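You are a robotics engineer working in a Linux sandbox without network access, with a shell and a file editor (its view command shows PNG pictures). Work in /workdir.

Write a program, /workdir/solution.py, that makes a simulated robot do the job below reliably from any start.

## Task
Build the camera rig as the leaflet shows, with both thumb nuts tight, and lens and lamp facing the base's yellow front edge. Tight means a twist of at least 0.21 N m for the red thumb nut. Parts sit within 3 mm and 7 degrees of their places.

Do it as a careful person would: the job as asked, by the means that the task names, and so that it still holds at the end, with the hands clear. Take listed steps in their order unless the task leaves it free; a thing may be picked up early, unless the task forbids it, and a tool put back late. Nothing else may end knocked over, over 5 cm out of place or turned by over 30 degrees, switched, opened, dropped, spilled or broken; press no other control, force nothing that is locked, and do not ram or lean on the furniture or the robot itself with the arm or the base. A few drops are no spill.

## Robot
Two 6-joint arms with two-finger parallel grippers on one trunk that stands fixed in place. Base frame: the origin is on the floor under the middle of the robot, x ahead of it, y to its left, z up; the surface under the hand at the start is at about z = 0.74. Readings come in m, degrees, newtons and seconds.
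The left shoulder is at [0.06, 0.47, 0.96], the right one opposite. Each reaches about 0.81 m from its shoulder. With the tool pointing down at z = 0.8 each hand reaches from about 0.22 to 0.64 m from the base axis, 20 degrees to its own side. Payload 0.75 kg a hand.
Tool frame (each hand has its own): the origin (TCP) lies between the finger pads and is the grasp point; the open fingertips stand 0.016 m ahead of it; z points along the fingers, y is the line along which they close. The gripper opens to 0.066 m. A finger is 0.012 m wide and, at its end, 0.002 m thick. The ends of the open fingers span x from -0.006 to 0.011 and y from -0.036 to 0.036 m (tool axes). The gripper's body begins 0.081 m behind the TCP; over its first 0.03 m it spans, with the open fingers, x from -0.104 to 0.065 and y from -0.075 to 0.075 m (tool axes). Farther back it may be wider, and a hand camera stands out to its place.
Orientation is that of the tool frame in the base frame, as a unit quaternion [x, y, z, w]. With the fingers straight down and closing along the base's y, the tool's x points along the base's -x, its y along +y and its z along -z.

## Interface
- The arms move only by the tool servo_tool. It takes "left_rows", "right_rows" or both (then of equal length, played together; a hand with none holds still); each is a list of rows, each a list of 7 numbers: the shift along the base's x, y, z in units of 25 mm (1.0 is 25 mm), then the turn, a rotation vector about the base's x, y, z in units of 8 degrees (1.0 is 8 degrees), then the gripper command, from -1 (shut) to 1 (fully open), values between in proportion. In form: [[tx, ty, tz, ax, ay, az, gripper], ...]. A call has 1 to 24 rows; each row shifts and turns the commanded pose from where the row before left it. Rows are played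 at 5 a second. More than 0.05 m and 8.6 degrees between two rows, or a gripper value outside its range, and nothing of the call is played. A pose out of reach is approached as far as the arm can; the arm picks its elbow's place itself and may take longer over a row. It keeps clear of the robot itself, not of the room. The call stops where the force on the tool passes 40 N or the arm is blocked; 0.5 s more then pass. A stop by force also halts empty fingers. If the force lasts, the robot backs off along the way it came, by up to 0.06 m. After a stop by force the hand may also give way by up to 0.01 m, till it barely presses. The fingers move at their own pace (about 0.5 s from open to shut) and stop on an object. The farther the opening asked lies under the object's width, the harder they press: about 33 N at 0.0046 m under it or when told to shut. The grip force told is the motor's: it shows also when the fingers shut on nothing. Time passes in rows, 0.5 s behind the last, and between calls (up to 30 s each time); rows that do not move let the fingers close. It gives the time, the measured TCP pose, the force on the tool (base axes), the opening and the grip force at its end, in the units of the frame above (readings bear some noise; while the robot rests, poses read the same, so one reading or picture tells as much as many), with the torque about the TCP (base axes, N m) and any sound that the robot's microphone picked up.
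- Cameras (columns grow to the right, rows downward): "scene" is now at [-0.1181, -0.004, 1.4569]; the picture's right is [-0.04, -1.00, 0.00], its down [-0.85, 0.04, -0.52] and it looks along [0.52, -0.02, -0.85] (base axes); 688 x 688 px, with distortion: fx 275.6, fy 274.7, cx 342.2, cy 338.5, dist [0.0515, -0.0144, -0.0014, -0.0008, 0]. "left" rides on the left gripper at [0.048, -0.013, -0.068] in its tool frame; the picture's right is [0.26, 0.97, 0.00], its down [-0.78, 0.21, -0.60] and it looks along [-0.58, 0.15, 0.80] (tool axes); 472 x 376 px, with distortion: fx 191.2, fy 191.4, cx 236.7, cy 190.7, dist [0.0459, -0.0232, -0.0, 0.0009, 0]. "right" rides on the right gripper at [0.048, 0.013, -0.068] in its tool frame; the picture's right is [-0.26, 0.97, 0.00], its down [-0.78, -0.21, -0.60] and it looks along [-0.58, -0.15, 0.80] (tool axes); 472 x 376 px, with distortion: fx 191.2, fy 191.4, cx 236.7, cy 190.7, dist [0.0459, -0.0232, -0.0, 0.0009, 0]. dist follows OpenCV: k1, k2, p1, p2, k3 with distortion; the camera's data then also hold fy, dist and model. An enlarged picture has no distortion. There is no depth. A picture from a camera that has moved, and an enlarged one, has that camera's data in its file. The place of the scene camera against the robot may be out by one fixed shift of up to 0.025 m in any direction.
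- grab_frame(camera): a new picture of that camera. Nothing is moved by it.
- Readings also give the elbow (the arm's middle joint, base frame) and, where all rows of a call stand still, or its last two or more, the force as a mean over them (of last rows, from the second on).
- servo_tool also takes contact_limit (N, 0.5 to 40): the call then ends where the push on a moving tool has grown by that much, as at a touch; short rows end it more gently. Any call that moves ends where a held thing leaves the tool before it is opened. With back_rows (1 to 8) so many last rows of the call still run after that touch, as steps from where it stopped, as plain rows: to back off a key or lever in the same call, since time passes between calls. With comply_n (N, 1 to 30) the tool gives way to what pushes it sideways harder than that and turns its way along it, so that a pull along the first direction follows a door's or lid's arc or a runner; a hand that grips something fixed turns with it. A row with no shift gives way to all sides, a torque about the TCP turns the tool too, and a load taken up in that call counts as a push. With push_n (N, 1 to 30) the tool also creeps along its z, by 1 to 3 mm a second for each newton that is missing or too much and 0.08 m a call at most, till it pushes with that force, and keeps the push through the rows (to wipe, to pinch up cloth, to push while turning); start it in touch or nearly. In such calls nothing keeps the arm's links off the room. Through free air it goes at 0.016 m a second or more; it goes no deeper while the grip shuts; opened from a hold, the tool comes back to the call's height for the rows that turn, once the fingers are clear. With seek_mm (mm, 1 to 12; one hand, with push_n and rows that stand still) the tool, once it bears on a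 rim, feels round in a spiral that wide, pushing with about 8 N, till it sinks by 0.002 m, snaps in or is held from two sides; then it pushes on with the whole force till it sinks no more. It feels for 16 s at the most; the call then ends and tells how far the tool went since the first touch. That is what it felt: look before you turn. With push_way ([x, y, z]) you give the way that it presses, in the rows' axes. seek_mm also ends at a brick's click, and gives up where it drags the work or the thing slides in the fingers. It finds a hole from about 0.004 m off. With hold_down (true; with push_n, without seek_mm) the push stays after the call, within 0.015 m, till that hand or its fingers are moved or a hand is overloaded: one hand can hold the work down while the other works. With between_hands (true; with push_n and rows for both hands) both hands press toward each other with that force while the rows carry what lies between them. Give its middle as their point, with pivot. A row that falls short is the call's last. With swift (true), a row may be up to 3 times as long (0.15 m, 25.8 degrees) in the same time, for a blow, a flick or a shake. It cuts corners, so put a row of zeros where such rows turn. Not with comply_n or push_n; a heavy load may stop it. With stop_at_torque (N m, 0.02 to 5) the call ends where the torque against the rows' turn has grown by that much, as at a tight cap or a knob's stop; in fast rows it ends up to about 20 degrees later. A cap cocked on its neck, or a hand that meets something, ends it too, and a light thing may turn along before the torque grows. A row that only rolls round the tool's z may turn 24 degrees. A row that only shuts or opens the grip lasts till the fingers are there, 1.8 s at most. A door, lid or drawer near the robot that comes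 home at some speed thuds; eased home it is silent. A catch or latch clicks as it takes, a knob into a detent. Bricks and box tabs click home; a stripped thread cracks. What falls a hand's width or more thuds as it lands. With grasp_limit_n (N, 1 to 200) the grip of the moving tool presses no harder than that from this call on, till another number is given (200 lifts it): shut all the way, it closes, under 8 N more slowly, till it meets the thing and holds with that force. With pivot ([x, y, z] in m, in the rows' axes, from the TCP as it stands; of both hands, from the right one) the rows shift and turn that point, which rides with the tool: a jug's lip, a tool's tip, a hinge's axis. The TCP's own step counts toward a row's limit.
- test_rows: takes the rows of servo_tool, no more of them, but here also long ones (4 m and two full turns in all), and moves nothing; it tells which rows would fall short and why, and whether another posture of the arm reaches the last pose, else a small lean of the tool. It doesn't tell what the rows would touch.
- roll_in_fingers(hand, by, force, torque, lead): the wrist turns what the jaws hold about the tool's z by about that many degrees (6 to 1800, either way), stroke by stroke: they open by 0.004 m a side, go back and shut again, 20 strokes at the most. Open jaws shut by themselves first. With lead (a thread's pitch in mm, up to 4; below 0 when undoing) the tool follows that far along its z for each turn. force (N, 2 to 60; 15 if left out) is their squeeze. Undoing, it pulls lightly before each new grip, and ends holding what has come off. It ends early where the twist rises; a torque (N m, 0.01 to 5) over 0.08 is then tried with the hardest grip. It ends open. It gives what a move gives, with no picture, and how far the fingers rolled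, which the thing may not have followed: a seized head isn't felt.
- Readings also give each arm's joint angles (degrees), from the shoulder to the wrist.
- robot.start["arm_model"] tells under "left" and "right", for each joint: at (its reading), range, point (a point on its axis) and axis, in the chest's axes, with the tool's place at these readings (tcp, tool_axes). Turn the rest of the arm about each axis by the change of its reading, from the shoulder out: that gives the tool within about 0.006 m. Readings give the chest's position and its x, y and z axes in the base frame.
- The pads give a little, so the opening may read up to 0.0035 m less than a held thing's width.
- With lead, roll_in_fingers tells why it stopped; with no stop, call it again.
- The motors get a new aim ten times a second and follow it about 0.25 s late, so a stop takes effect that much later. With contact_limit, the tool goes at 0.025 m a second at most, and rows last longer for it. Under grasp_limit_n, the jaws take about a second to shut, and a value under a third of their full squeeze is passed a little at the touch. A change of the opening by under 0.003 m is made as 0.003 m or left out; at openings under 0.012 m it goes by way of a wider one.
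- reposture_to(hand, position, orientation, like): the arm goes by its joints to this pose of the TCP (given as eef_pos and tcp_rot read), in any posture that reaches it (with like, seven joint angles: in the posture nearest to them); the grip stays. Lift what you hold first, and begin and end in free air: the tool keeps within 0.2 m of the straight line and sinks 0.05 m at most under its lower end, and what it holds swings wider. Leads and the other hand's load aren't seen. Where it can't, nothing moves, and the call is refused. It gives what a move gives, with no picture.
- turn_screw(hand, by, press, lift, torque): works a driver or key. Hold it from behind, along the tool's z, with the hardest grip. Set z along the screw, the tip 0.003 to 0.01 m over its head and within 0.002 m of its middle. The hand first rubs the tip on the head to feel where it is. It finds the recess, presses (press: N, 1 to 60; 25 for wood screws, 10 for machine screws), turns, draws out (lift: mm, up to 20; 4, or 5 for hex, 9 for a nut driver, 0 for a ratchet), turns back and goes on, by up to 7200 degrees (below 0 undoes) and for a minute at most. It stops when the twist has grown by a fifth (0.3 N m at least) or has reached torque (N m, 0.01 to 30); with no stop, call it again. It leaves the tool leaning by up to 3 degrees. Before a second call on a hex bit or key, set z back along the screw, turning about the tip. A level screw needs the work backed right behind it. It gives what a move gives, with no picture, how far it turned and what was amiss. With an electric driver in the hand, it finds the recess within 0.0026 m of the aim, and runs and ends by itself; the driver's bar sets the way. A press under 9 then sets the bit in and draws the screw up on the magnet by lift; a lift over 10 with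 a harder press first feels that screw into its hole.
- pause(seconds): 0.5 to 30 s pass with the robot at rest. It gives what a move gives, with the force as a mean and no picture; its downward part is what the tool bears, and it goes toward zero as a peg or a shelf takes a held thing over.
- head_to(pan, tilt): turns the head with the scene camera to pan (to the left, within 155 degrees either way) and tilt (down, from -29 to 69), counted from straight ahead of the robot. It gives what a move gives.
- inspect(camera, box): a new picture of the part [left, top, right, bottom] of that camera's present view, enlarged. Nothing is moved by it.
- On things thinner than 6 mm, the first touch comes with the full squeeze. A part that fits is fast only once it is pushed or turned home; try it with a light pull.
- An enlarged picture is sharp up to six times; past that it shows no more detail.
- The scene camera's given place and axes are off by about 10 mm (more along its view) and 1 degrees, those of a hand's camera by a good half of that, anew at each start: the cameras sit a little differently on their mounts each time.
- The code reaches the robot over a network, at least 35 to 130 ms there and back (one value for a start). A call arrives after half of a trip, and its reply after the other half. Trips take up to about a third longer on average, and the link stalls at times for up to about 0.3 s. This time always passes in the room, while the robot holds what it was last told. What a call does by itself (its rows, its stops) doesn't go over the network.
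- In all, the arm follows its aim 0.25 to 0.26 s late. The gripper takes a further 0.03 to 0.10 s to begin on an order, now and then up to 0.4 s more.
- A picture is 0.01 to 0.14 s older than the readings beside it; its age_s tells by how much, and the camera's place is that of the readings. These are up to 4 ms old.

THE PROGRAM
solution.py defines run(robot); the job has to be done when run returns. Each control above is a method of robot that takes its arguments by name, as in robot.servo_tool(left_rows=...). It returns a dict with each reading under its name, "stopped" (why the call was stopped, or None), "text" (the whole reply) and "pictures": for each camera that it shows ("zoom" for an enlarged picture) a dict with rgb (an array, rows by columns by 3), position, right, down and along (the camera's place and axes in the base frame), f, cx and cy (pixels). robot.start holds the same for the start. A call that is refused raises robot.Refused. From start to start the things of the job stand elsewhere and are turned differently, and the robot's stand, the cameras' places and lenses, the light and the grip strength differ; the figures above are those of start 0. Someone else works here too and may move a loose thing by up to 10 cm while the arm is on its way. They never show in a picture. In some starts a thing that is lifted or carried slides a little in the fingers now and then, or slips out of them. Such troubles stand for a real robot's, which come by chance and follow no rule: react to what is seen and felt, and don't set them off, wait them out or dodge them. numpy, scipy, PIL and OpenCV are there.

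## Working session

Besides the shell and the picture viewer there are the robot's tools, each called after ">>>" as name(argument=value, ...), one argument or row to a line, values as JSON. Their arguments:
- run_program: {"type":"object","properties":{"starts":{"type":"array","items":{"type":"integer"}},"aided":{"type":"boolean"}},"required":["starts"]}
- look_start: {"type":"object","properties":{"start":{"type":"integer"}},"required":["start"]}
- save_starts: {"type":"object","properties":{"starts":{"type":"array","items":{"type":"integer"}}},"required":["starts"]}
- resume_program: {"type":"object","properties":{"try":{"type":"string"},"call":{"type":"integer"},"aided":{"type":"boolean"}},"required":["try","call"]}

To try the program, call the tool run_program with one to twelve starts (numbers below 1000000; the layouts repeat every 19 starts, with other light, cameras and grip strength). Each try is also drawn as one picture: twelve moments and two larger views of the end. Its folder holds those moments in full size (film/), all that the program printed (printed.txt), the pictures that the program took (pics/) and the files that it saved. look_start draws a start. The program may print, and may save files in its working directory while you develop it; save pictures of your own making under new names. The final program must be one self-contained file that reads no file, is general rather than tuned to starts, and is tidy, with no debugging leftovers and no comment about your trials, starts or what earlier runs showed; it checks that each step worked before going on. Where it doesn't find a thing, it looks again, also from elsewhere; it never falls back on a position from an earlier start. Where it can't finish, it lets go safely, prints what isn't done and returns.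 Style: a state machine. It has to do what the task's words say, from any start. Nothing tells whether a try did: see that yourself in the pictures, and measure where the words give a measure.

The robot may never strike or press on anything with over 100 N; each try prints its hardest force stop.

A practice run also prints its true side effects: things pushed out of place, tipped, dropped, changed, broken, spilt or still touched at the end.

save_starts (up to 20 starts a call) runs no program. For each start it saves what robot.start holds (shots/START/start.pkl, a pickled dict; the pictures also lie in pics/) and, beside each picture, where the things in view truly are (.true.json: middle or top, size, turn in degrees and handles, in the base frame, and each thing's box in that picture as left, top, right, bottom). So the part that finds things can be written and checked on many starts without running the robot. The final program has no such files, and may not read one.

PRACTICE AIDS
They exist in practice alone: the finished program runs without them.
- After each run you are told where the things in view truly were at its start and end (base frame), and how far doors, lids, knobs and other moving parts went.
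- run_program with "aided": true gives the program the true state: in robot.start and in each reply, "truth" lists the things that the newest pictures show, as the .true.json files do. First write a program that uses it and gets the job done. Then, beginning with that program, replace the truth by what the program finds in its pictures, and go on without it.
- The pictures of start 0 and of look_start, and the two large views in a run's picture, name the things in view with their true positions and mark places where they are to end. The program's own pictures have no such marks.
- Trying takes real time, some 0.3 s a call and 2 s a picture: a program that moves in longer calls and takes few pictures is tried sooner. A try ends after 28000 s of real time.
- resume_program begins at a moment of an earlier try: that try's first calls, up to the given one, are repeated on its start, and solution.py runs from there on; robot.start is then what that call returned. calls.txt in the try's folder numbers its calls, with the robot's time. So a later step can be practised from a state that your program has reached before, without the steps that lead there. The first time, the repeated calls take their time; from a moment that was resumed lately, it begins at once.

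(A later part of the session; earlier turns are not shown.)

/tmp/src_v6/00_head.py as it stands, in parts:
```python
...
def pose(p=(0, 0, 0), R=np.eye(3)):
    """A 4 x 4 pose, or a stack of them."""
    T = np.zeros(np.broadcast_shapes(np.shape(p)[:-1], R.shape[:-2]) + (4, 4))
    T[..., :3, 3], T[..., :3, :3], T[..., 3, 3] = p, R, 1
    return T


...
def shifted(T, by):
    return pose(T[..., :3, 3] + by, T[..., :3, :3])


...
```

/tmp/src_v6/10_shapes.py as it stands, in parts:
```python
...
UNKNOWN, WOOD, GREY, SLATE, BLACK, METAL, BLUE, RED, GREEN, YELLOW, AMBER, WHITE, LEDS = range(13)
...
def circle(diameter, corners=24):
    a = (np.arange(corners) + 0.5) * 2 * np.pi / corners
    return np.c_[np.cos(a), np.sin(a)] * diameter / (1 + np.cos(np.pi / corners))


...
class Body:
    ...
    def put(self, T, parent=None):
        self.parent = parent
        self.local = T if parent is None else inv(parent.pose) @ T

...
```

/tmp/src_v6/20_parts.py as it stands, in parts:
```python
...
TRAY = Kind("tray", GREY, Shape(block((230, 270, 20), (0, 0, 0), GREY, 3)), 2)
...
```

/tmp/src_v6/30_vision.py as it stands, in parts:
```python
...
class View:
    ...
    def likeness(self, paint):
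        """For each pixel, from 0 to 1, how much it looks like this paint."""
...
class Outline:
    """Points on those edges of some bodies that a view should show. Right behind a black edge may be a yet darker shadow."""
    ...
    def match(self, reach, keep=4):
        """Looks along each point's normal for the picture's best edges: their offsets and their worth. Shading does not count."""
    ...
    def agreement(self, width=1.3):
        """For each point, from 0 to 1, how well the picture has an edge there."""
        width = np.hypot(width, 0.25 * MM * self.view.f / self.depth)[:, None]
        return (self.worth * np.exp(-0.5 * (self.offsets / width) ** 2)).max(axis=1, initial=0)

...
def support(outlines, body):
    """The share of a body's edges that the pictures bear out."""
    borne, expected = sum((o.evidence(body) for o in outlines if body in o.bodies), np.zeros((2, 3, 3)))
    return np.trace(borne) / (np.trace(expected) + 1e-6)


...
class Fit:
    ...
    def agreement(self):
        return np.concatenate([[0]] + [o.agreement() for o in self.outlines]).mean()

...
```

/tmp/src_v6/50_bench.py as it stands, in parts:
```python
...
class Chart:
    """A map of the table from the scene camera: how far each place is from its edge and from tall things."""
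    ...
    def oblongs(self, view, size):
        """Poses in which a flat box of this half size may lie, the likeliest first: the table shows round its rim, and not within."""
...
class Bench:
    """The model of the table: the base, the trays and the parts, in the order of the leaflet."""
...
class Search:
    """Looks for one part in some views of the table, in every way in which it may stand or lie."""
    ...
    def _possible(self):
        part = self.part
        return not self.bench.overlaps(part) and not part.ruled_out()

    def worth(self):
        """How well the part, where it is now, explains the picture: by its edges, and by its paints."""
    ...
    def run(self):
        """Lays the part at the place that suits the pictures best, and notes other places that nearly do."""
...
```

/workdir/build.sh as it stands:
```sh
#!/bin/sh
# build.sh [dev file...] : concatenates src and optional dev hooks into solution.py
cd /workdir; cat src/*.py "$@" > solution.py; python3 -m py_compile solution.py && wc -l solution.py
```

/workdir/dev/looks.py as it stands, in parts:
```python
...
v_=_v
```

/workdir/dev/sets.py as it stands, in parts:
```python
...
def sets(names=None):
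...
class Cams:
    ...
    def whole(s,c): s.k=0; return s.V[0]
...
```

```bash
cd /workdir; cat dev/h_log.py; cat dev/brief.sh dev/drops.sh; ./build.sh dev/h_log.py; ls dev/resume.txt
```

```text
import pickle,sys,time,os,traceback,io,builtins
np.set_printoptions(precision=1,suppress=True,linewidth=170,sign=' ')
U=np.r_[[1000]*3,[1/DEG]*3]
_NAMES={'base':'camera rig base','post':'square post','bar':'blue cross bar','cradle':'camera cradle','camera':'small camera','lamp':'small video lamp','filter':'amber lamp filter','microphone':'stick microphone','windscreen':'yellow windscreen','battery':'green battery pack','nut':'red thumb nut'}
def _v(a,p=1): return '['+' '.join(('%.*f'%(p,x)).replace('-0.0','0.0') for x in np.ravel(a))+']'
def _overlay(o,gamma=0.7):
    im=(255*(o.view.rgb/255.)**gamma).astype('uint8')
    for p,a in zip(o.pixels,o.agreement()):
        cv2.circle(im,tuple((p*16).astype(int).tolist()),14,(0,255,0) if a>0.4 else (255,0,255),-1,cv2.LINE_AA,4)
    return im
class Spy:
    def __init__(s,robot): s._r=robot; s.start=robot.start; s.t=0; s.n=0; s.last=None; s.truth=[]; s.shift=0
    def __getattr__(s,k):
        if k=='Refused': return s._r.Refused
        f=getattr(s._r,k)
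        def g(**kw):
            s.n+=1; r=f(**kw); s.t=r.get('time_s',s.t)
            if 'left_width' in r: s.last=r
            if k=='grab_frame' and r.get('truth'): s.truth=r['truth']
            odd=[l for l in r.get('text','').split('\n') if any(w in l.lower() for w in('sound','heard','thud','click','crack'))]
            if r.get('stopped') or odd: print('   !!',k,r.get('stopped'),odd)
            more=[l[:260] for l in r.get('text','').split('\n') if l and not l.startswith(('left_','right_','chest','head','time','stopped')) and 'joints allow' not in l]
            if k in('servo_tool','reposture_to') and more and not odd: print('   >>',more)
            return r
        return g
def _glob(): return {k:v for k,v in globals().items() if isinstance(v,(type,Kind,Shape,Body))}|{'F%d%d'%(s,i):FINGERS[s][i] for s in(-1,1) for i in(0,1)}
def dump(obj,path,spy):
    ids={id(v):k for k,v in _glob().items() if not isinstance(v,type) or v.__module__==__name__}; ids[id(spy)]='robot'
    class P(pickle.Pickler):
        def persistent_id(s,o):
            if isinstance(o,View): return ('view',cv2.imencode('.png',o.rgb)[1].tobytes(),o.camera,o.f,*o.middle)
            return ids.get(id(o))
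    P(open(path,'wb')).dump(obj)
def undump(path,spy):
    G=_glob(); G['robot']=spy
    class Q(pickle.Unpickler):
        def persistent_load(s,k):
            if isinstance(k,tuple): return View(k[2],cv2.imdecode(np.frombuffer(k[1],'uint8'),1),*k[3:])
            return G[k]
    return Q(open(path,'rb')).load()
def true_of(spy,part,shift=0):
    c=[t for t in spy.truth if t['name']==_NAMES.get(part.name)]
    return min(c,key=lambda t:norm(np.array(t['centre'])-part.centre-shift)) if c else None
def true_error(spy,job,part):
    b=job.bench.base; tb=true_of(spy,b)
    if tb: spy.shift=np.array(tb['centre'])-b.centre
    sh=getattr(spy,'shift',0); t=true_of(spy,part,sh)
    return '' if t is None else ' E%s t%d'%(_v((part.centre+sh-t['centre'])/MM,0),t['tilt'])
def instrument(robot,verbose=True):
    sys.stdout=open('out.txt','w',buffering=1); os.makedirs('looks',exist_ok=True); os.makedirs('ck',exist_ok=True)
    spy=Spy(robot); count=[0]; resume=open('/workdir/dev/resume.txt').read().split() if os.path.exists('/workdir/dev/resume.txt') else []
    first=None
    if resume and robot.start['time_s']>1:
        job,first=undump('/workdir/runs/%s/ck/%s.pkl'%tuple(resume),spy); spy.n=int(resume[1]); first=getattr(Job,first).__name__
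        for p,f in zip(job.bench.parts,Bench({}).parts): p.seat=pose(f.seat[:3,3],p.seat[:3,:3]); p.depth=f.depth
        spy.start=pickle.load(open('/workdir/shots/0/start.pkl','rb')); fresh=Job(spy)
        for o,f in [(job,fresh),(job.bench,fresh.bench)]+list(zip(job.bench.parts,fresh.bench.parts))+[(job.arms[k],fresh.arms[k]) for k in SIDES]:
            for k,v in f.__dict__.items(): o.__dict__.setdefault(k,v)
    else: job=Job(spy)
    reg=Sight.register
    def register(self,arm,views,part=None,*a,**k):
        h0=arm.hand.pose; p0=None if part is None else part.local.copy(); n=count[0]; count[0]+=1
        maps=job.cameras.maps; job.cameras.maps=None; ch=job.bench.chart; job.bench.chart=None
        dump((job,arm,views,part,a,k,spy.truth),'looks/%03d.pkl'%n,spy); job.cameras.maps=maps; job.bench.chart=ch
        fit=reg(self,arm,views,part,*a,**k)
        if not fit: print('  L%d nothing in view'%n); return fit
        ims=[_overlay(o) for o in fit]; ims=[m if m.shape[0]==376 else cv2.resize(m,(376,376),interpolation=cv2.INTER_AREA) for m in ims]
        cv2.imwrite('looks/%03d.jpg'%n,np.hstack(ims)[:,:,::-1])
        d=difference(arm.hand.pose,h0)*U
        s='  L%d ag%.2f h%.1f/%.1f'%(n,np.concatenate([[0]]+[o.agreement() for o in fit]).mean(),norm(d[:3]),norm(d[3:]))
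        if part is not None:
            d=difference(part.local,p0)*U
            s+=' s%.2f f%.2f d%.1f/%.1f'%(support(fit,part),firmness(fit,part),norm(d[:3]),norm(d[3:]))
            m=job.move
            if part.carrier and part.carrier.found and norm(part.astray()[:3])<0.07: d=part.astray()*U; s+=' off%s/%.1f'%(_v(d[:3]),norm(d[3:]))
            s+=true_error(spy,job,part)
        print(s); return fit
    Sight.register=register
    def wrapm(name):
        f=getattr(Arm,name)
        def g(self,goal,*a,**k):
            n0=spy.n; r=f(self,goal,*a,**k)
            if verbose and not (name=='slide' and depth[0]) and n0!=spy.n:
                m=self.miss(goal,PAD if self.held is None else self.held.local[:3,3])*U
                print('   %s%s %s/%.1f'%(name,spy.n-n0 if name=='settle' else '',_v(m[:3]),norm(m[3:]))+(' F%s'%_v(spy.last[self.side+'_wrist_force'],0) if k.get('touching') else ''))
            return r
        def h(self,goal,*a,**k):
            if name=='settle': depth[0]+=1
            try: return g(self,goal,*a,**k)
            finally:
                if name=='settle': depth[0]-=1
        setattr(Arm,name,h)
    depth=[0]; wrapm('slide'); wrapm('settle')
    dp=Arm.dip
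    def dip(self,p,drop):
        a=carry(self.hand.pose,p); dp(self,p,drop); print('   dip %.1f went%s F%s'%(drop/MM,_v((carry(self.hand.pose,p)-a)/MM),_v(spy.last[self.side+'_wrist_force'],0))+(' off%s'%_v(job.move.part.astray()[:3]/MM) if job.move.spot is None else ''))
    Arm.dip=dip
    sf=Arm.set_fingers
    def set_fingers(self,o,*a,**k):
        sf(self,o,*a,**k)
        if o<self.width or o==0: print('   grip %.1f %.0fN'%(self.width/MM,spy.last[self.side+'_finger_force']))
    Arm.set_fingers=set_fingers
    pl=Arm.play; LOG=open('plays.txt','w',buffering=1)
    def play(self,aims,**k):
        pl(self,aims,**k); r=spy.last; LOG.write(' '.join('%.5f'%x for x in np.r_[self.side=='left',self.aim,self.q,r[self.side+'_wrist_force'],r[self.side+'_wrist_torque']])+'\n')
    Arm.play=play
    pr=Arm.press
    def press(self,f,p):
        h=self.hand.pose; pr(self,f,p)
        if f: print('   press %d moved%s F%s'%(f,_v(difference(self.hand.pose,h)[:3]/MM),_v(spy.last[self.side+'_wrist_force'],0)))
    Arm.press=press
    ro=Arm.roll
    def roll(self,a,**k):
        small=abs(a-self.aim[5])<3*DEG; ro(self,a,**k)
        if small or k: print('   roll %.1f T%.2f w%.1f'%(self.q[5]/DEG,self.twist,self.width/MM))
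    Arm.roll=roll
    rc=Sight.recapture
    def recapture(self,views,part,c,e):
        T=part.pose; t=time.process_time(); n=len(part.rivals); rc(self,views,part,c,e); print('  recapture %s rivals %d+%d moved %.1f (%.1fs)'%(part.name,n,c,part.kind.apart(part.pose,T)/MM,time.process_time()-t))
    Sight.recapture=recapture
    sv=Sight.survey; ns=[0]
    def survey(self,*a,**k):
        B=self.bench; old={p:(p.pose if p.found else None) for p in [B.base]+B.trays+B.parts}; t=time.process_time(); got=[]; tl=self.tiles
        def tiles():
            got.extend(tl()); self.tiles=tl; del self.tiles
            maps=job.cameras.maps; job.cameras.maps=None; dump((job,got,spy.truth),'looks/S%d.pkl'%ns[0],spy); job.cameras.maps=maps; return got
        self.tiles=tiles
        try: sv(self,*a,**k)
        finally:
            cv2.imwrite('looks/S%d.jpg'%ns[0],np.hstack([_overlay(Outline(v,B.things,B.scene,4).match(3))[80:620] for v in got])[:,:,::-1])
            s=''
            for p,T in old.items():
                if not p.found: s+=' NO %s'%p.name
                elif not p.seated and p.parent is None:
                    if T is not None and p.kind.apart(p.pose,T)>5*MM: s+=' %s moved %.0f'%(p.name,p.kind.apart(p.pose,T)/MM)
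                    if p.rivals: s+=' %s+%d'%(p.name,len(p.rivals))
            print(' survey S%d%s (%.0fs)'%(ns[0],s,time.process_time()-t)); ns[0]+=1
    Sight.survey=survey
    db=Sight.doubtful
    def doubtful(self):
        ft=self._fit_things
        def f(*a):
            fit=ft(*a); del self._fit_things; cv2.imwrite('looks/final.jpg',_overlay(fit.outlines[0])[:,:,::-1]); cv2.imwrite('looks/final_raw.jpg',fit.outlines[0].view.rgb[:,:,::-1])
            print(' final '+' '.join('%s %.2f/%.1f/%.0f'%(p.name[:3],firmness(fit.outlines,p),norm(p.astray()[:3])/MM,norm(p.astray()[3:])/DEG) for p in self.bench.parts if p.seated)); return fit
        self._fit_things=f; return db(self)
    Sight.doubtful=doubtful
    st=Job.step
    def step(self,state):
        m=self.move; d=''; name=state.__name__
        if name in CKPT: dump((job,name),'ck/%d.pkl'%spy.n,spy)
        if m is not None and name in('pick','drag'):
            H0=m.grip; f_=lambda H:'%d%s'%(angle_between(H[:3,2],-UP)/DEG,'^' if H[2,0]>0.1 else '')
            d='%s %s w%d c%.1f %s'%(m.part.name,m.arm.side,m.width/MM,m.cost,f_(H0))+('' if name=='drag' else '>'+f_(m.goal@inv(m.hold))+('' if m.spot is None else ' via %s'%_v(m.spot[:3,3]*100,0)))
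        print('[%.0f #%d] %s %s'%(spy.t,spy.n,name,d))
        return st(self,state)
    Job.step=step
    return spy,job,getattr(job,first or 'prepare')
CKPT=('choose','tighten','insert','recover','check','carry')
def verdict(spy,job):
    spy.grab_frame(camera='scene'); B=job.bench; tb=true_of(spy,B.base)
    if not tb: return
    T=pose(np.array(tb['centre'])-[0,0,.015],rot_z(tb['yaw']*DEG)); out=[]
    for p in B.parts:
        c=carry(T@p.seat_on(B.base),p.shape.centre); ts=[t for t in spy.truth if t['name']==_NAMES[p.name]]
        if ts and p.seated:
            t=min(ts,key=lambda t:norm(t['centre']-c)); out.append('%s%s y%d t%d'%(p.name[:4],_v((t['centre']-c)@T[:3,:3]/MM),wrap((t['yaw']-tb['yaw'])*DEG)/DEG,t['tilt']))
    print('VERDICT base',tb['centre'],tb['yaw'],'|',' | '.join(out))
def run(robot):
    spy,job,state=instrument(robot)
    try: main(spy,job,state)
    except Exception: print(traceback.format_exc()[-2500:])
    verdict(spy,job)
    print('END t=%.0f calls=%d cpu=%.0f'%(spy.t,spy.n,time.process_time()))
def main(spy,job,state):
    while state: state=job.step(state)
#!/bin/sh
# brief.sh RUNDIR : states and troubles only
grep -vE "^   (slide|settle|grip|roll)|^  L|\] (choose|screw|carry|verify|push_home|start_thread|tighten)" $1/out.txt | cut -c1-${2:-330}
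#!/bin/sh
# drops.sh RUNDIR : the outcome of forced drops
grep -vE "^   (slide|settle|grip|roll|dip|press)|^  L|recapture|^ final|^ survey|forced drop|\] (choose|screw|carry|verify|push_home|start_thread|tighten|recover|insert|lay_down|prepare|locate|drag|check|finish|report)|VERDICT|heard: (thud|click)" $1/out.txt | sed -e 's/FORCED DROP/DROP/' -e 's/^\[[0-9]* #\([0-9]*\)\]/#\1/' -e 's/   TRUTH/ T/' -e 's/   FOUND/ F/' | cut -c1-150 | awk '{ if ($0 ~ /^#[0-9]+ pick/ && p !~ /^(DROP| T| F|the|no )/ ) printf "\n%s",$0; else printf " | %s",$0; p=$0 } END {print ""}'
2513 solution.pyls: cannot access 'dev/resume.txt': No such file or directory
```

>>> run_program(
  starts=[74,75,76,77],
  aided=true,
)

```text
start 74: the program ran to its end; ended at 1199 s after 825 calls; force stops 0; side effects: none; picture: runs/027_start74/film.png
truly, at the start (base frame, m): camera rig base middle [0.454, -0.103, 0.755], turned -67.0 degrees; square post middle [0.536, 0.209, 0.798], turned -91.0 degrees; square post middle [0.535, 0.139, 0.798], turned -91.0 degrees; blue cross bar middle [0.448, 0.286, 0.767], turned -1.0 degrees; camera cradle middle [0.501, -0.323, 0.767], turned -86.0 degrees; small camera middle [0.413, -0.336, 0.783], turned -66.0 degrees; small video lamp middle [0.456, 0.211, 0.783], turned -91.0 degrees; amber lamp filter middle [0.455, 0.146, 0.775], turned -91.0 degrees; stick microphone middle [0.556, -0.548, 0.751], turned 4.0 degrees; yellow windscreen middle [0.426, -0.454, 0.78], turned -86.0 degrees; green battery pack middle [0.337, -0.4, 0.772], turned -98.0 degrees; red thumb nut middle [0.371, 0.213, 0.767], turned -91.0 degrees; red thumb nut middle [0.37, 0.145, 0.767], turned -91.0 degrees; first gear tray middle [0.446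, 0.211, 0.75], turned -91.0 degrees; second gear tray middle [0.416, -0.394, 0.75], turned -86.0 degrees; letter p block middle [0.532, 0.433, 0.753], turned -98.0 degrees
truly, at the end (base frame, m): camera rig base middle [0.307, -0.035, 0.755], turned -74.0 degrees; square post middle [0.318, 0.033, 0.804], turned 105.0 degrees; square post middle [0.353, -0.086, 0.804], turned -166.0 degrees; blue cross bar middle [0.335, -0.026, 0.842], turned -73.0 degrees; camera cradle middle [0.336, -0.025, 0.856], turned -73.0 degrees; small camera middle [0.332, -0.027, 0.889], turned -73.0 degrees; small video lamp middle [0.302, 0.083, 0.872], turned -73.0 degrees; amber lamp filter middle [0.296, 0.08, 0.892], turned 107.0 degrees; stick microphone middle [0.369, -0.135, 0.876], turned 117.0 degrees; yellow windscreen middle [0.369, -0.135, 0.909], turned -16.0 degrees; green battery pack middle [0.275, -0.043, 0.773], turned 106.0 degrees; red thumb nut middle [0.353, -0.086, 0.856], turned -100.0 degrees; red thumb nut middle [0.318, 0.033, 0.856], turned 57.0 degrees; letter z block middle [0.532, 0.497, 0.753], turned -170.0 degrees; second gear tray middle [0.416, -0.394, 0.75], turned -86.0 degrees

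start 75: the program ran to its end; ended at 1160 s after 831 calls; force stops 0; side effects: none; picture: runs/027_start75/film.png
truly, at the start (base frame, m): camera rig base middle [0.571, -0.084, 0.755], turned -16.0 degrees; square post middle [0.601, 0.174, 0.798], turned -89.0 degrees; square post middle [0.602, 0.104, 0.798], turned -89.0 degrees; blue cross bar middle [0.51, 0.247, 0.767], turned 1.0 degrees; camera cradle middle [0.599, -0.56, 0.754], turned -15.0 degrees; small camera middle [0.541, -0.342, 0.783], turned -70.0 degrees; small video lamp middle [0.521, 0.172, 0.783], turned -89.0 degrees; amber lamp filter middle [0.522, 0.107, 0.775], turned -89.0 degrees; stick microphone middle [0.518, -0.565, 0.751], turned -1.0 degrees; yellow windscreen middle [0.545, -0.46, 0.78], turned -90.0 degrees; green battery pack middle [0.46, -0.4, 0.772], turned -102.0 degrees; red thumb nut middle [0.436, 0.171, 0.767], turned -89.0 degrees; red thumb nut middle [0.437, 0.103, 0.767], turned -89.0 degrees; first gear tray middle [0.511, 0.172, 0.75], turned -89.0 degrees
truly, at the end (base frame, m): camera rig base middle [0.4, -0.091, 0.755], turned -47.0 degrees; square post middle [0.38, -0.025, 0.805], turned -139.0 degrees; square post middle [0.465, -0.116, 0.805], turned 130.0 degrees; blue cross bar middle [0.422, -0.069, 0.842], turned -47.0 degrees; camera cradle middle [0.423, -0.069, 0.856], turned -47.0 degrees; small camera middle [0.42, -0.073, 0.889], turned -47.0 degrees; small video lamp middle [0.344, 0.014, 0.872], turned -46.0 degrees; amber lamp filter middle [0.34, 0.009, 0.892], turned -46.0 degrees; stick microphone middle [0.501, -0.152, 0.876], turned 86.0 degrees; yellow windscreen middle [0.502, -0.152, 0.909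], turned -137.0 degrees; green battery pack middle [0.377, -0.112, 0.773], turned 134.0 degrees; red thumb nut middle [0.38, -0.025, 0.857], turned -153.0 degrees; red thumb nut middle [0.465, -0.115, 0.856], turned -161.0 degrees

start 76: the program ran to its end; ended at 1135 s after 797 calls; force stops 0; side effects: none; picture: runs/027_start76/film.png
truly, at the start (base frame, m): camera rig base middle [0.438, -0.029, 0.755], turned 161.0 degrees; square post middle [0.507, 0.21, 0.798], turned -101.0 degrees; square post middle [0.494, 0.142, 0.798], turned -101.0 degrees; blue cross bar middle [0.433, 0.301, 0.767], turned -11.0 degrees; camera cradle middle [0.548, -0.478, 0.759], turned -178.0 degrees; small camera middle [0.44, -0.29, 0.783], turned -70.0 degrees; small video lamp middle [0.429, 0.226, 0.783], turned -101.0 degrees; amber lamp filter middle [0.416, 0.162, 0.775], turned -101.0 degrees; stick microphone middle [0.624, -0.346, 0.751], turned 91.0 degrees; yellow windscreen middle [0.444, -0.408, 0.78], turned -90.0 degrees; green battery pack middle [0.359, -0.348, 0.772], turned -102.0 degrees; red thumb nut middle [0.345, 0.242, 0.767], turned -101.0 degrees; red thumb nut middle [0.332, 0.175, 0.767], turned -101.0 degrees; first gear tray middle [0.419, 0.227, 0.75], turned -101.0 degrees; second gear tray middle [0.439, -0.348, 0.75], turned -90.0 degrees; camera rig leaflet middle [0.72, -0.012, 0.873], turned -87.0 degrees
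truly, at the end (base frame, m): camera rig base middle [0.352, 0.004, 0.755], turned 148.0 degrees; square post middle [0.389, -0.054, 0.804], turned -125.0 degrees; square post middle [0.284, 0.012, 0.804], turned 145.0 degrees; blue cross bar middle [0.336, -0.021, 0.842], turned -32.0 degrees; camera cradle middle [0.337, -0.021, 0.856], turned -32.0 degrees; small camera middle [0.34, -0.018, 0.889], turned 148.0 degrees; small video lamp middle [0.434, -0.081, 0.872], turned 148.0 degrees; amber lamp filter middle [0.437, -0.076, 0.892], turned -32.0 degrees; stick microphone middle [0.239, 0.039, 0.876], turned -163.0 degrees; yellow windscreen middle [0.239, 0.038, 0.909], turned -33.0 degrees; green battery pack middle [0.369, 0.032, 0.773], turned -32.0 degrees; red thumb nut middle [0.284, 0.012, 0.856], turned 147.0 degrees; red thumb nut middle [0.389, -0.054, 0.856], turned 72.0 degrees; letter z block middle [0.532, 0.547, 0.753], turned -170.0 degrees

start 77: the program ran to its end; ended at 888 s after 280 calls; force stops 0; side effects: none; picture: runs/027_start77/film.png
truly, at the start (base frame, m): camera rig base middle [0.464, -0.088, 0.755], turned -15.0 degrees; square post middle [0.536, 0.162, 0.798], turned -90.0 degrees; square post middle [0.536, 0.092, 0.798], turned -90.0 degrees; blue cross bar middle [0.446, 0.237, 0.767], turned 0.0 degrees; camera cradle middle [0.585, -0.303, 0.759], turned 21.0 degrees; small camera middle [0.432, -0.324, 0.783], turned -55.0 degrees; small video lamp middle [0.456, 0.162, 0.783], turned -90.0 degrees; amber lamp filter middle [0.456, 0.097, 0.775], turned -90.0 degrees; stick microphone middle [0.551, -0.426, 0.787], turned -75.0 degrees; yellow windscreen middle [0.466, -0.438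, 0.78], turned -75.0 degrees; green battery pack middle [0.368, -0.401, 0.772], turned -87.0 degrees; red thumb nut middle [0.371, 0.162, 0.767], turned -90.0 degrees; red thumb nut middle [0.371, 0.094, 0.767], turned -90.0 degrees; first gear tray middle [0.446, 0.162, 0.75], turned -90.0 degrees; second gear tray middle [0.446, -0.381, 0.75], turned -75.0 degrees
truly, at the end (base frame, m): camera rig base middle [0.356, -0.068, 0.755], turned -33.0 degrees; square post middle [0.536, 0.162, 0.798], turned -90.0 degrees; square post middle [0.536, 0.092, 0.798], turned -90.0 degrees; blue cross bar middle [0.446, 0.237, 0.767], turned 0.0 degrees; camera cradle middle [0.585, -0.303, 0.759], turned 21.0 degrees; small camera middle [0.432, -0.324, 0.783], turned -55.0 degrees; small video lamp middle [0.456, 0.162, 0.783], turned -90.0 degrees; amber lamp filter middle [0.456, 0.097, 0.775], turned -90.0 degrees; stick microphone middle [0.551, -0.426, 0.787], turned -75.0 degrees; yellow windscreen middle [0.466, -0.438, 0.78], turned -75.0 degrees; green battery pack middle [0.34, -0.095, 0.773], turned -33.0 degrees; red thumb nut middle [0.371, 0.162, 0.767], turned -90.0 degrees; red thumb nut middle [0.371, 0.094, 0.767], turned -90.0 degrees; letter z block middle [0.532, 0.547, 0.753], turned -170.0 degrees
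```

```bash
cd /workdir; dev/brief.sh runs/027_start77 220 | tail -80
```

```text
[0 #0] prepare 
[23 #16] locate 
 survey S0 NO tray post+4 post+3 NO bar NO nut NO nut lamp+18 NO cradle NO filter windscreen+2 (46s)
[93 #37] drag base right w13 c0.0 0
 survey S1 base moved 7 NO tray post+4 post+3 NO bar NO nut NO nut lamp moved 7 lamp+18 NO cradle NO filter windscreen+2 (22s)
[125 #58] drag base right w24 c0.0 0
 survey S2 base moved 8 NO tray post+4 post+3 NO bar NO nut NO nut lamp+10 NO cradle NO filter windscreen+2 (42s)
[196 #90] drag base right w13 c0.0 0
 survey S3 base moved 6 NO tray post+4 post+3 NO bar NO nut NO nut lamp+10 cradle+1 NO filter windscreen+2 (24s)
[256 #110] drag base right w24 c0.0 0
 survey S4 NO tray post+4 post+3 NO bar NO nut NO nut lamp+10 NO cradle NO filter windscreen+2 (26s)
[318 #133] pick battery right w38 c0.2 0>0
[367 #153] insert 
   dip 11.2 went[-2.7 -2.4 -10.2] F[-0 -1 2] off[-1.2 -0.4 3.0]
  recapture battery rivals 0+36 moved 5.0 (1.0s)
no way to take the post to its place
[383 #172] recover 
 survey S5 NO tray post+4 post+3 NO bar NO nut NO nut lamp moved 16 lamp+10 NO cradle NO filter windscreen+2 (23s)
 final bat 0.60/1.2/1
no way to take the post to its place
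[395 #178] recover 
 survey S6 NO tray post+4 post+3 NO bar NO nut NO nut lamp moved 19 lamp+8 cradle+1 NO filter windscreen+2 (30s)
 final bat 0.60/1.2/1
no way to take the post to its place
[395 #183] recover 
 survey S7 NO tray post+4 post+3 NO bar NO nut NO nut NO lamp cradle+1 NO filter windscreen+2 (31s)
 final bat 0.60/1.2/1
[395 #188] search 
[578 #212] pick post right w20 c2.7 44^>45 via [40 -61 75]
  recapture post rivals 17+36 moved 126.5 (0.8s)
the post lies otherwise than it seemed
[596 #215] recover 
 survey S8 NO tray post moved 712 post+3 NO bar NO nut NO nut NO lamp cradle+1 NO filter windscreen+2 (37s)
 final bat 0.60/1.2/1
no way to take the post to its place
[607 #225] recover 
 survey S9 NO tray post+3 NO bar NO nut NO nut NO lamp cradle+1 NO filter windscreen+2 (29s)
 final bat 0.60/1.2/1
no way to take the post to its place
[607 #230] recover 
 survey S10 NO tray post+3 NO bar NO nut NO nut lamp+5 cradle+1 NO filter windscreen+2 (29s)
 final bat 0.60/1.2/1
[607 #235] search 
[794 #259] pick post right w20 c0.4 15>15 via [26 -17 75]
  recapture post rivals 9+36 moved 140.5 (0.8s)
the post lies otherwise than it seemed
[810 #263] recover 
 survey S11 NO tray post moved 600 post+3 NO bar NO nut NO nut NO lamp cradle+1 NO filter windscreen+2 (36s)
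 final bat 0.60/1.2/1
no way to take the post to its place
[821 #273] recover 
 survey S12 NO tray post+3 NO bar NO nut NO nut NO lamp cradle+1 NO filter windscreen+2 (28s)
 final bat 0.60/1.2/1
[821 #278] finish 
[888 #279] report 
Not done: post, post, bar, nut, nut, lamp, cradle, microphone, filter, camera, windscreen
VERDICT base [0.356, -0.068, 0.755] -33.0 | batt[1.3 0.8 0.0] y0 t0
END t=888 calls=280 cpu=546
```

View /workdir/runs/027_start77/looks/S0.jpg

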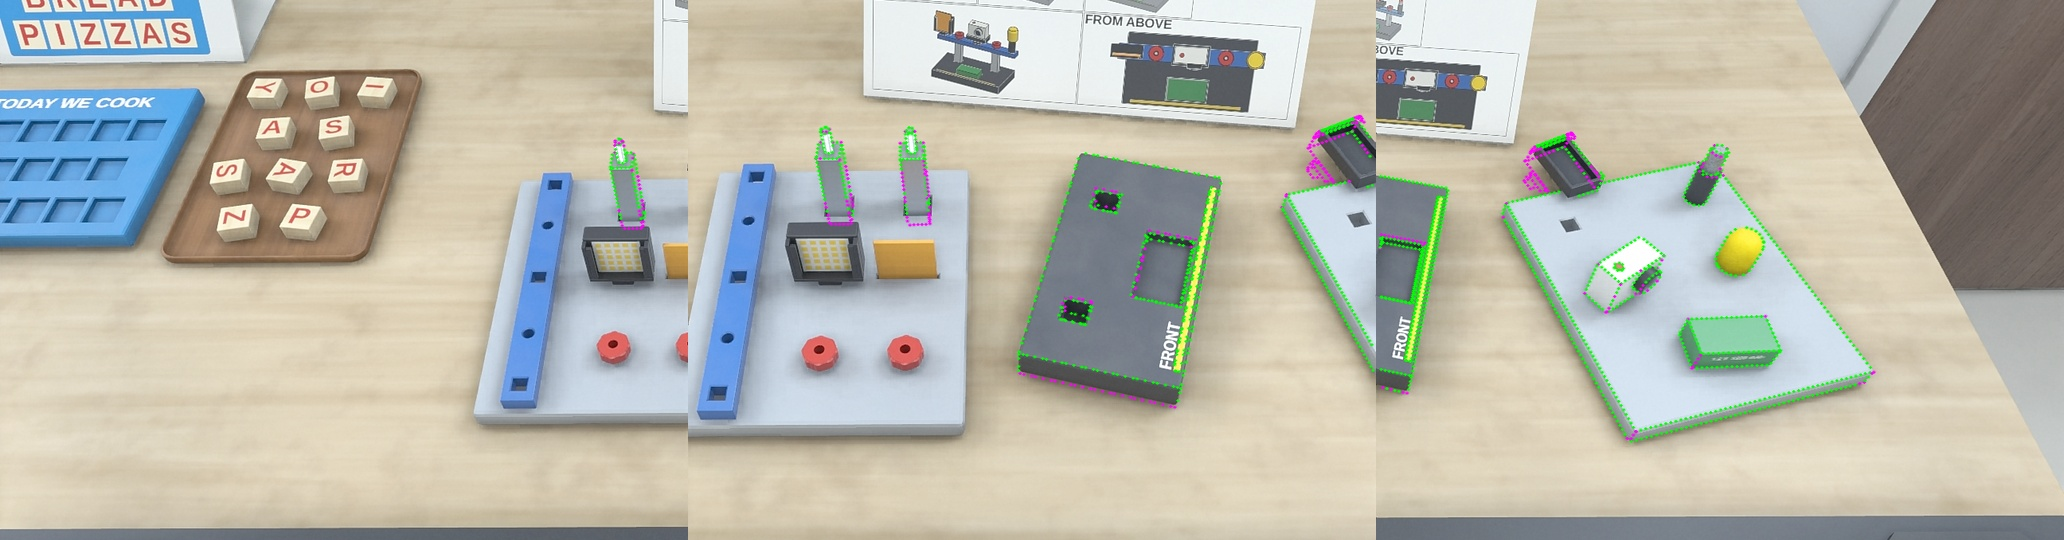

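```bash
cd /workdir; ls runs/027_start77 runs/027_start77/pics | head -40; cat dev/t_survey.py dev/sets.py dev/jobs.py dev/looks.py
```

```text
runs/027_start77:
calls.txt
ck
film
film.png
looks
out.txt
pics
plays.txt
printed.txt
solution.py

runs/027_start77/pics:
000_left.json
000_left.png
000_right.json
000_right.png
000_scene.json
000_scene.png
003_left.json
003_left.png
005_left.json
005_left.png
008_left.json
008_left.png
013_right.json
013_right.png
015_right.json
015_right.png
018_right.json
018_right.png
022_scene.json
022_scene.png
023_scene.json
023_scene.png
024_zoom.json
024_zoom.png
025_zoom.json
025_zoom.png
026_zoom.json
from sets import *
from t_find import report
run0=Search.run
for r,head,V,truth in sets(sys.argv[1:]):
    B=Bench({}); S=Sight(Cams(head,V),B); t0=time.time(); W=[]
    def run(s): w=run0(s); W.append((s.part.name[:3],w,len(s.part.rivals))); return w
    Search.run=run; S.survey(); t1=time.time()
    f=[firmness(S._fit_things(V[1:],[p],4).outlines,p) for p in [B.base]+B.trays]
    print(r[4:],'%.0fs'%(t1-t0),v_(f,2),' '.join('%s%d'%(n,w*100) for n,w,k in W if w<0.42),[p.name for p in B.parts+B.trays if not p.found],report(B,dict(truth=truth)),flush=True)
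"""first-survey picture sets: sets() yields (name, head, [whole]+tiles, truth)"""
from looks import *
import cv2
def first_views(run):
    job,tiles,truth=undump('/workdir/runs/%s/looks/S0.pkl'%run,None); head=tiles[0].camera
    f=sorted(glob.glob('/workdir/runs/%s/pics/*_scene.png'%run))[2]; p=json.load(open(f[:-3]+'json')); p['rgb']=cv2.imread(f)[:,:,::-1].copy()
    return head,[to_view(p,head)]+tiles,truth
def sets(names=None):
    runs=sorted(os.path.basename(r) for r in glob.glob('/workdir/runs/0*') if os.path.exists(r+'/looks/S0.pkl') and os.path.exists(r+'/pics/000_scene.png') and open(r+'/out.txt').read().startswith('[0 #0]') or r.split('/')[-1][:3] in('008','010'))
    for r in runs:
        if names and not any(r.endswith(n) for n in names): continue
        if r[:3] in('008','010'):
            L=pickle.load(open('/workdir/runs/%s/log.pkl'%r,'rb')); head=Body('scene',None,L['views'][0][4]); V=[View(head,v[1],v[2],*v[3]) for v in L['views'][:4]]; truth=L['truth']
        else: head,V,truth=first_views(r)
        n=int(r.split('start')[1])%19; t0=json.load(open('/workdir/shots/%d/pics/000_scene.true.json'%n)); t0=t0['things'] if 'things' in t0 else list(t0.values())[0]
        truth=list(truth)+[t for t in t0 if not any(u['name']==t['name'] and norm(np.subtract(u['centre'],t['centre']))<0.03 for u in truth)]
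        yield r,head,V,truth
class Cams:
    def __init__(s,head,V): s.head=head; s.V=V; s.k=0
    def whole(s,c): s.k=0; return s.V[0]
    def close_up(s,c,p): s.k+=1; return s.V[s.k]
from looks import *
import sets
class FakeRobot:
    start=pickle.load(open('/workdir/shots/0/start.pkl','rb'))
    class Refused(Exception): pass
FR=FakeRobot()
class Cams:
    def __init__(s,head,V): s.head=head; s.V=V; s.k=0
    def whole(s,c): s.k=0; return s.V[0]
    def close_up(s,c,p): s.k+=1; return s.V[s.k]
CK={}
def job_of(n):
    if n in CK:
        f=CK[n]
        if not os.path.exists('/workdir/runs/'+f): f=os.path.relpath(min(glob.glob('/workdir/runs/'+f.split('/')[0]+'/ck/*.pkl'),key=lambda f:int(os.path.basename(f)[:-4])),'/workdir/runs')
        old=undump('/workdir/runs/'+f,FR)[0]
    else:
        f='/workdir/dev/cache/job%d.pkl'%n
        if not os.path.exists(f):
            r,head,V,truth=next(sets.sets(['start%d'%({0:38,4:42,5:43,9:47,11:49,13:51,17:55}.get(n,n+19))])); L=dict(truth=truth); job=Job(FR)
            for a in job.arms.values(): a.q=a.joints_for(upright(a,40,0.28,1.08)); a.place_bodies()
            Sight(Cams(head,V),job.bench).survey(); os.makedirs('cache',exist_ok=True)
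            b=job.bench.base; tb=[t for t in L['truth'] if 'base' in t['name']][0]
            for a in job.arms.values(): a.error[6:8]=(b.centre-tb['centre'])[:2]; a.place_bodies()
            dump((job,''),f,FR)
        old=undump(f,FR)[0]
    job=Job(FR); job.bench.chart=old.bench.chart
    for p,o in zip([job.bench.base]+job.bench.trays+job.bench.parts,[old.bench.base]+old.bench.trays+old.bench.parts):
        p.local,p.rest,p.found=o.local,o.rest,o.found
    for s in SIDES:
        a=job.arms[s]; a.error=old.arms[s].error.copy(); a.q=a.joints_for(upright(a,40,0.28,1.08)); a.place_bodies()
    return job
if __name__=='__main__':
    for n in range(19):
        j=job_of(n); B=j.bench
        print(n,[p.name for p in B.parts+B.trays if not p.found],'bar y %.2f'%B.bar.centre[1],[v_(a.error[6:8]*1000,0) for a in j.arms.values()],flush=True)
from lib import *
exec(compile(open('/workdir/dev/h_log.py').read(),'h_log','exec'))
def look_of(run,n):
    return undump('/workdir/runs/%s/looks/%03d.pkl'%(run,n),None)
v_=_v
```

```bash
cd /workdir/dev; cat > t1.py <<'E'
from sets import *
import cv2
r,head,V,truth=next(sets(['start77']))
B=Bench({}); whole=V[0]; B.chart=Chart(whole)
print([ (t['name'],t['centre'],t['yaw']) for t in truth if 'tray' in t['name']])
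for T in B.chart.oblongs(whole,TRAY.shape.high): print(v_(T[:2,3],3),round(np.degrees(np.arctan2(T[1,0],T[0,0]))),end=' | ')
print()
rf=Search.refine
def refine(s):
    T=s.part.pose; w=rf(s); print('  try',v_(T[:2,3],3),'->',v_(s.part.pose[:3,3],3),round(w,2),s._possible()); return w
Search.refine=refine
for p in [B.base]+B.trays: print(p.name,Search(B,p,[whole]).run())
im=np.hstack([whole.rgb,np.dstack([whole.likeness(WOOD)*255]*3).astype('uint8'),np.dstack([whole.likeness(GREY)*255]*3).astype('uint8')])
cv2.imwrite('../pics/a.png',im[150:560,:,::-1])
E
python3 t1.py 2>&1 | cut -c1-900 | head -70
```

```text
[('first gear tray', [0.446, 0.162, 0.75], -90.0), ('second gear tray', [0.446, -0.381, 0.75], -75.0)]
[0.422 0.134] 90 | [0.426 -0.398] 105 | [0.458 0.130] 90 | [0.386 0.130] 90 | [0.850 0.582] 90 | [0.390 -0.406] 105 | [0.462 -0.386] 105 | [0.430 -0.174] 165 | [0.458 0.038] 170 | [0.494 0.130] 85 | [0.242 0.134] 90 | [0.418 -0.362] 105 | [0.750 0.002] 175 | [0.730 -0.174] 170 | [0.438 -0.434] 105 | [0.422 0.170] 90 | [0.498 -0.378] 105 | [0.350 0.130] 90 | [0.530 0.130] 90 | [0.866 0.546] 175 | 
  try [0.442 -0.106] -> [0.456 -0.102 0.720] 0.26 True
  try [0.442 -0.106] -> [0.452 -0.111 0.722] 0.47 True
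base 0.4723090592591109
  try [0.422 0.134] -> [0.422 0.134 0.740] 0.17 True
  try [0.422 0.134] -> [0.422 0.134 0.740] 0.17 True
  try [0.426 -0.398] -> [0.435 -0.403 0.724] 0.52 True
  try [0.426 -0.398] -> [0.435 -0.403 0.724] 0.52 True
tray 0.51909944819947
  try [0.422 0.134] -> [0.422 0.134 0.740] 0.18 True
  try [0.422 0.134] -> [0.422 0.134 0.740] 0.18 True
  try [0.458 0.130] -> [0.460 0.136 0.737] 0.11 True
  try [0.458 0.130] -> [0.462 0.136 0.736] 0.09 True
  try [0.386 0.130] -> [0.405 0.136 0.745] 0.19 True
  try [0.386 0.130] -> [0.405 0.136 0.745] 0.19 True
  try [0.850 0.582] -> [0.857 0.577 0.746] 0.04 True
  try [0.850 0.582] -> [0.853 0.583 0.750] 0.04 True
  try [0.494 0.130] -> [0.499 0.135 0.743] 0.08 True
  try [0.494 0.130] -> [0.500 0.135 0.741] 0.08 True
  try [0.242 0.134] -> [0.244 0.136 0.741] 0.02 True
  try [0.242 0.134] -> [0.242 0.134 0.740] 0.01 True
  try [0.750 0.002] -> [0.749 0.002 0.734] 0.14 True
  try [0.750 0.002] -> [0.750 0.002 0.733] 0.14 True
  try [0.730 -0.174] -> [0.731 -0.171 0.742] 0.13 True
  try [0.730 -0.174] -> [0.731 -0.170 0.743] 0.13 True
  try [0.422 0.170] -> [0.430 0.169 0.726] 0.09 True
  try [0.422 0.170] -> [0.429 0.170 0.726] 0.09 True
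  try [0.350 0.130] -> [0.350 0.130 0.740] 0.08 True
  try [0.350 0.130] -> [0.350 0.130 0.740] 0.08 True
  try [0.530 0.130] -> [0.549 0.137 0.749] 0.06 True
  try [0.530 0.130] -> [0.549 0.137 0.749] 0.06 True
  try [0.866 0.546] -> [0.854 0.556 0.729] 0.02 True
  try [0.866 0.546] -> [0.856 0.554 0.731] 0.02 True
tray 0.19356819668524625
```

View /workdir/pics/a.png

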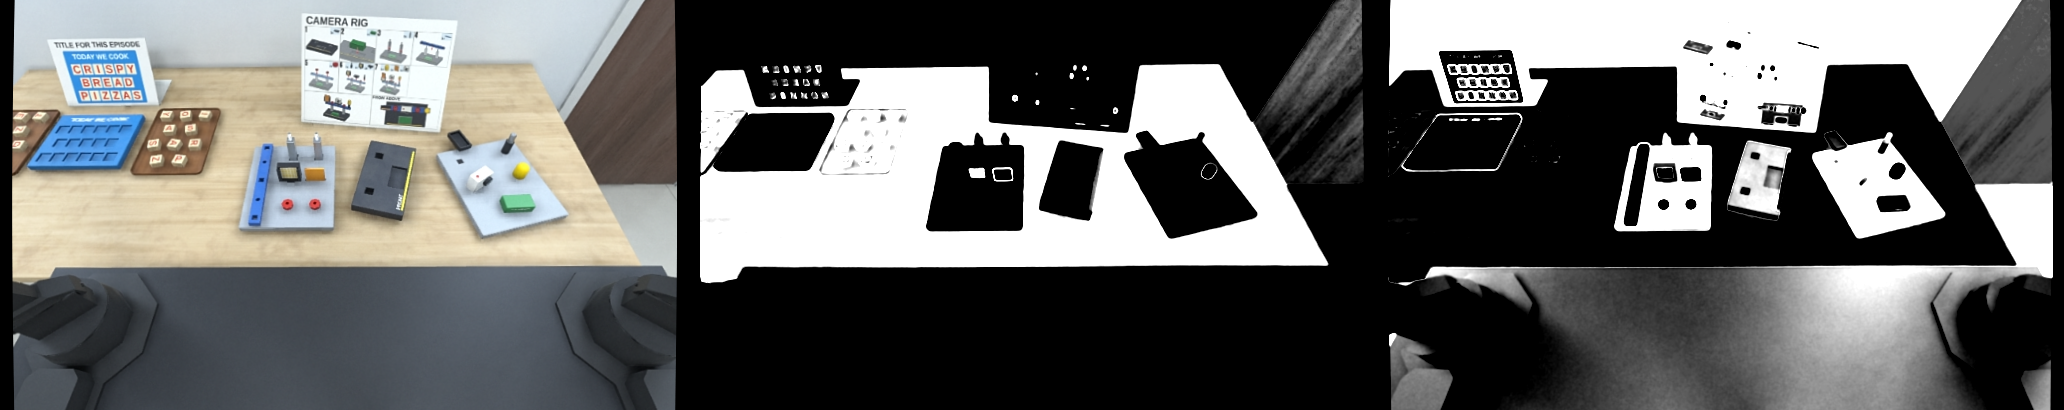

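```bash
cd /workdir/dev; cat > t1.py <<'E'
from sets import *
import cv2
r,head,V,truth=next(sets(['start77']))
B=Bench({}); whole=V[0]; B.chart=Chart(whole)
Search(B,B.base,[whole]).run()
S=Search(B,B.trays[0],[whole]); p=B.trays[0]
T=next(B.chart.oblongs(whole,TRAY.shape.high)); p.put(T)
ims=[]
def ov():
    o=Outline(whole,[p],S.scene+[p],2.5).match(3)
    im=cv2.resize(whole.rgb[270:400,225:355],None,fx=6,fy=6,interpolation=cv2.INTER_CUBIC)
    for q,a in zip(o.pixels,o.agreement()):
        cv2.circle(im,tuple(((q-[225,270]+0.5)*6).astype(int).tolist()),3,(0,255,0) if a>0.4 else (255,0,255),-1)
    print(support([o],p),S.worth(),v_(p.pose[:3,3],4)); ims.append(im)
ov(); S.refine(); ov()
p.put(shifted(T,[0.008,0.003,-0.016])); S.refine(); ov()
cv2.imwrite('../pics/a.png',np.hstack(ims)[:,:,::-1])
E
python3 t1.py 2>&1 | cut -c1-900 | head -70
```

```text
0.2824030288335064 0.1738236546577254 [0.4220 0.1340 0.7400]
0.2824030288335064 0.1738236546577254 [0.4220 0.1340 0.7400]
0.0 -0.0 [0.4394 0.1361 0.7122]
```

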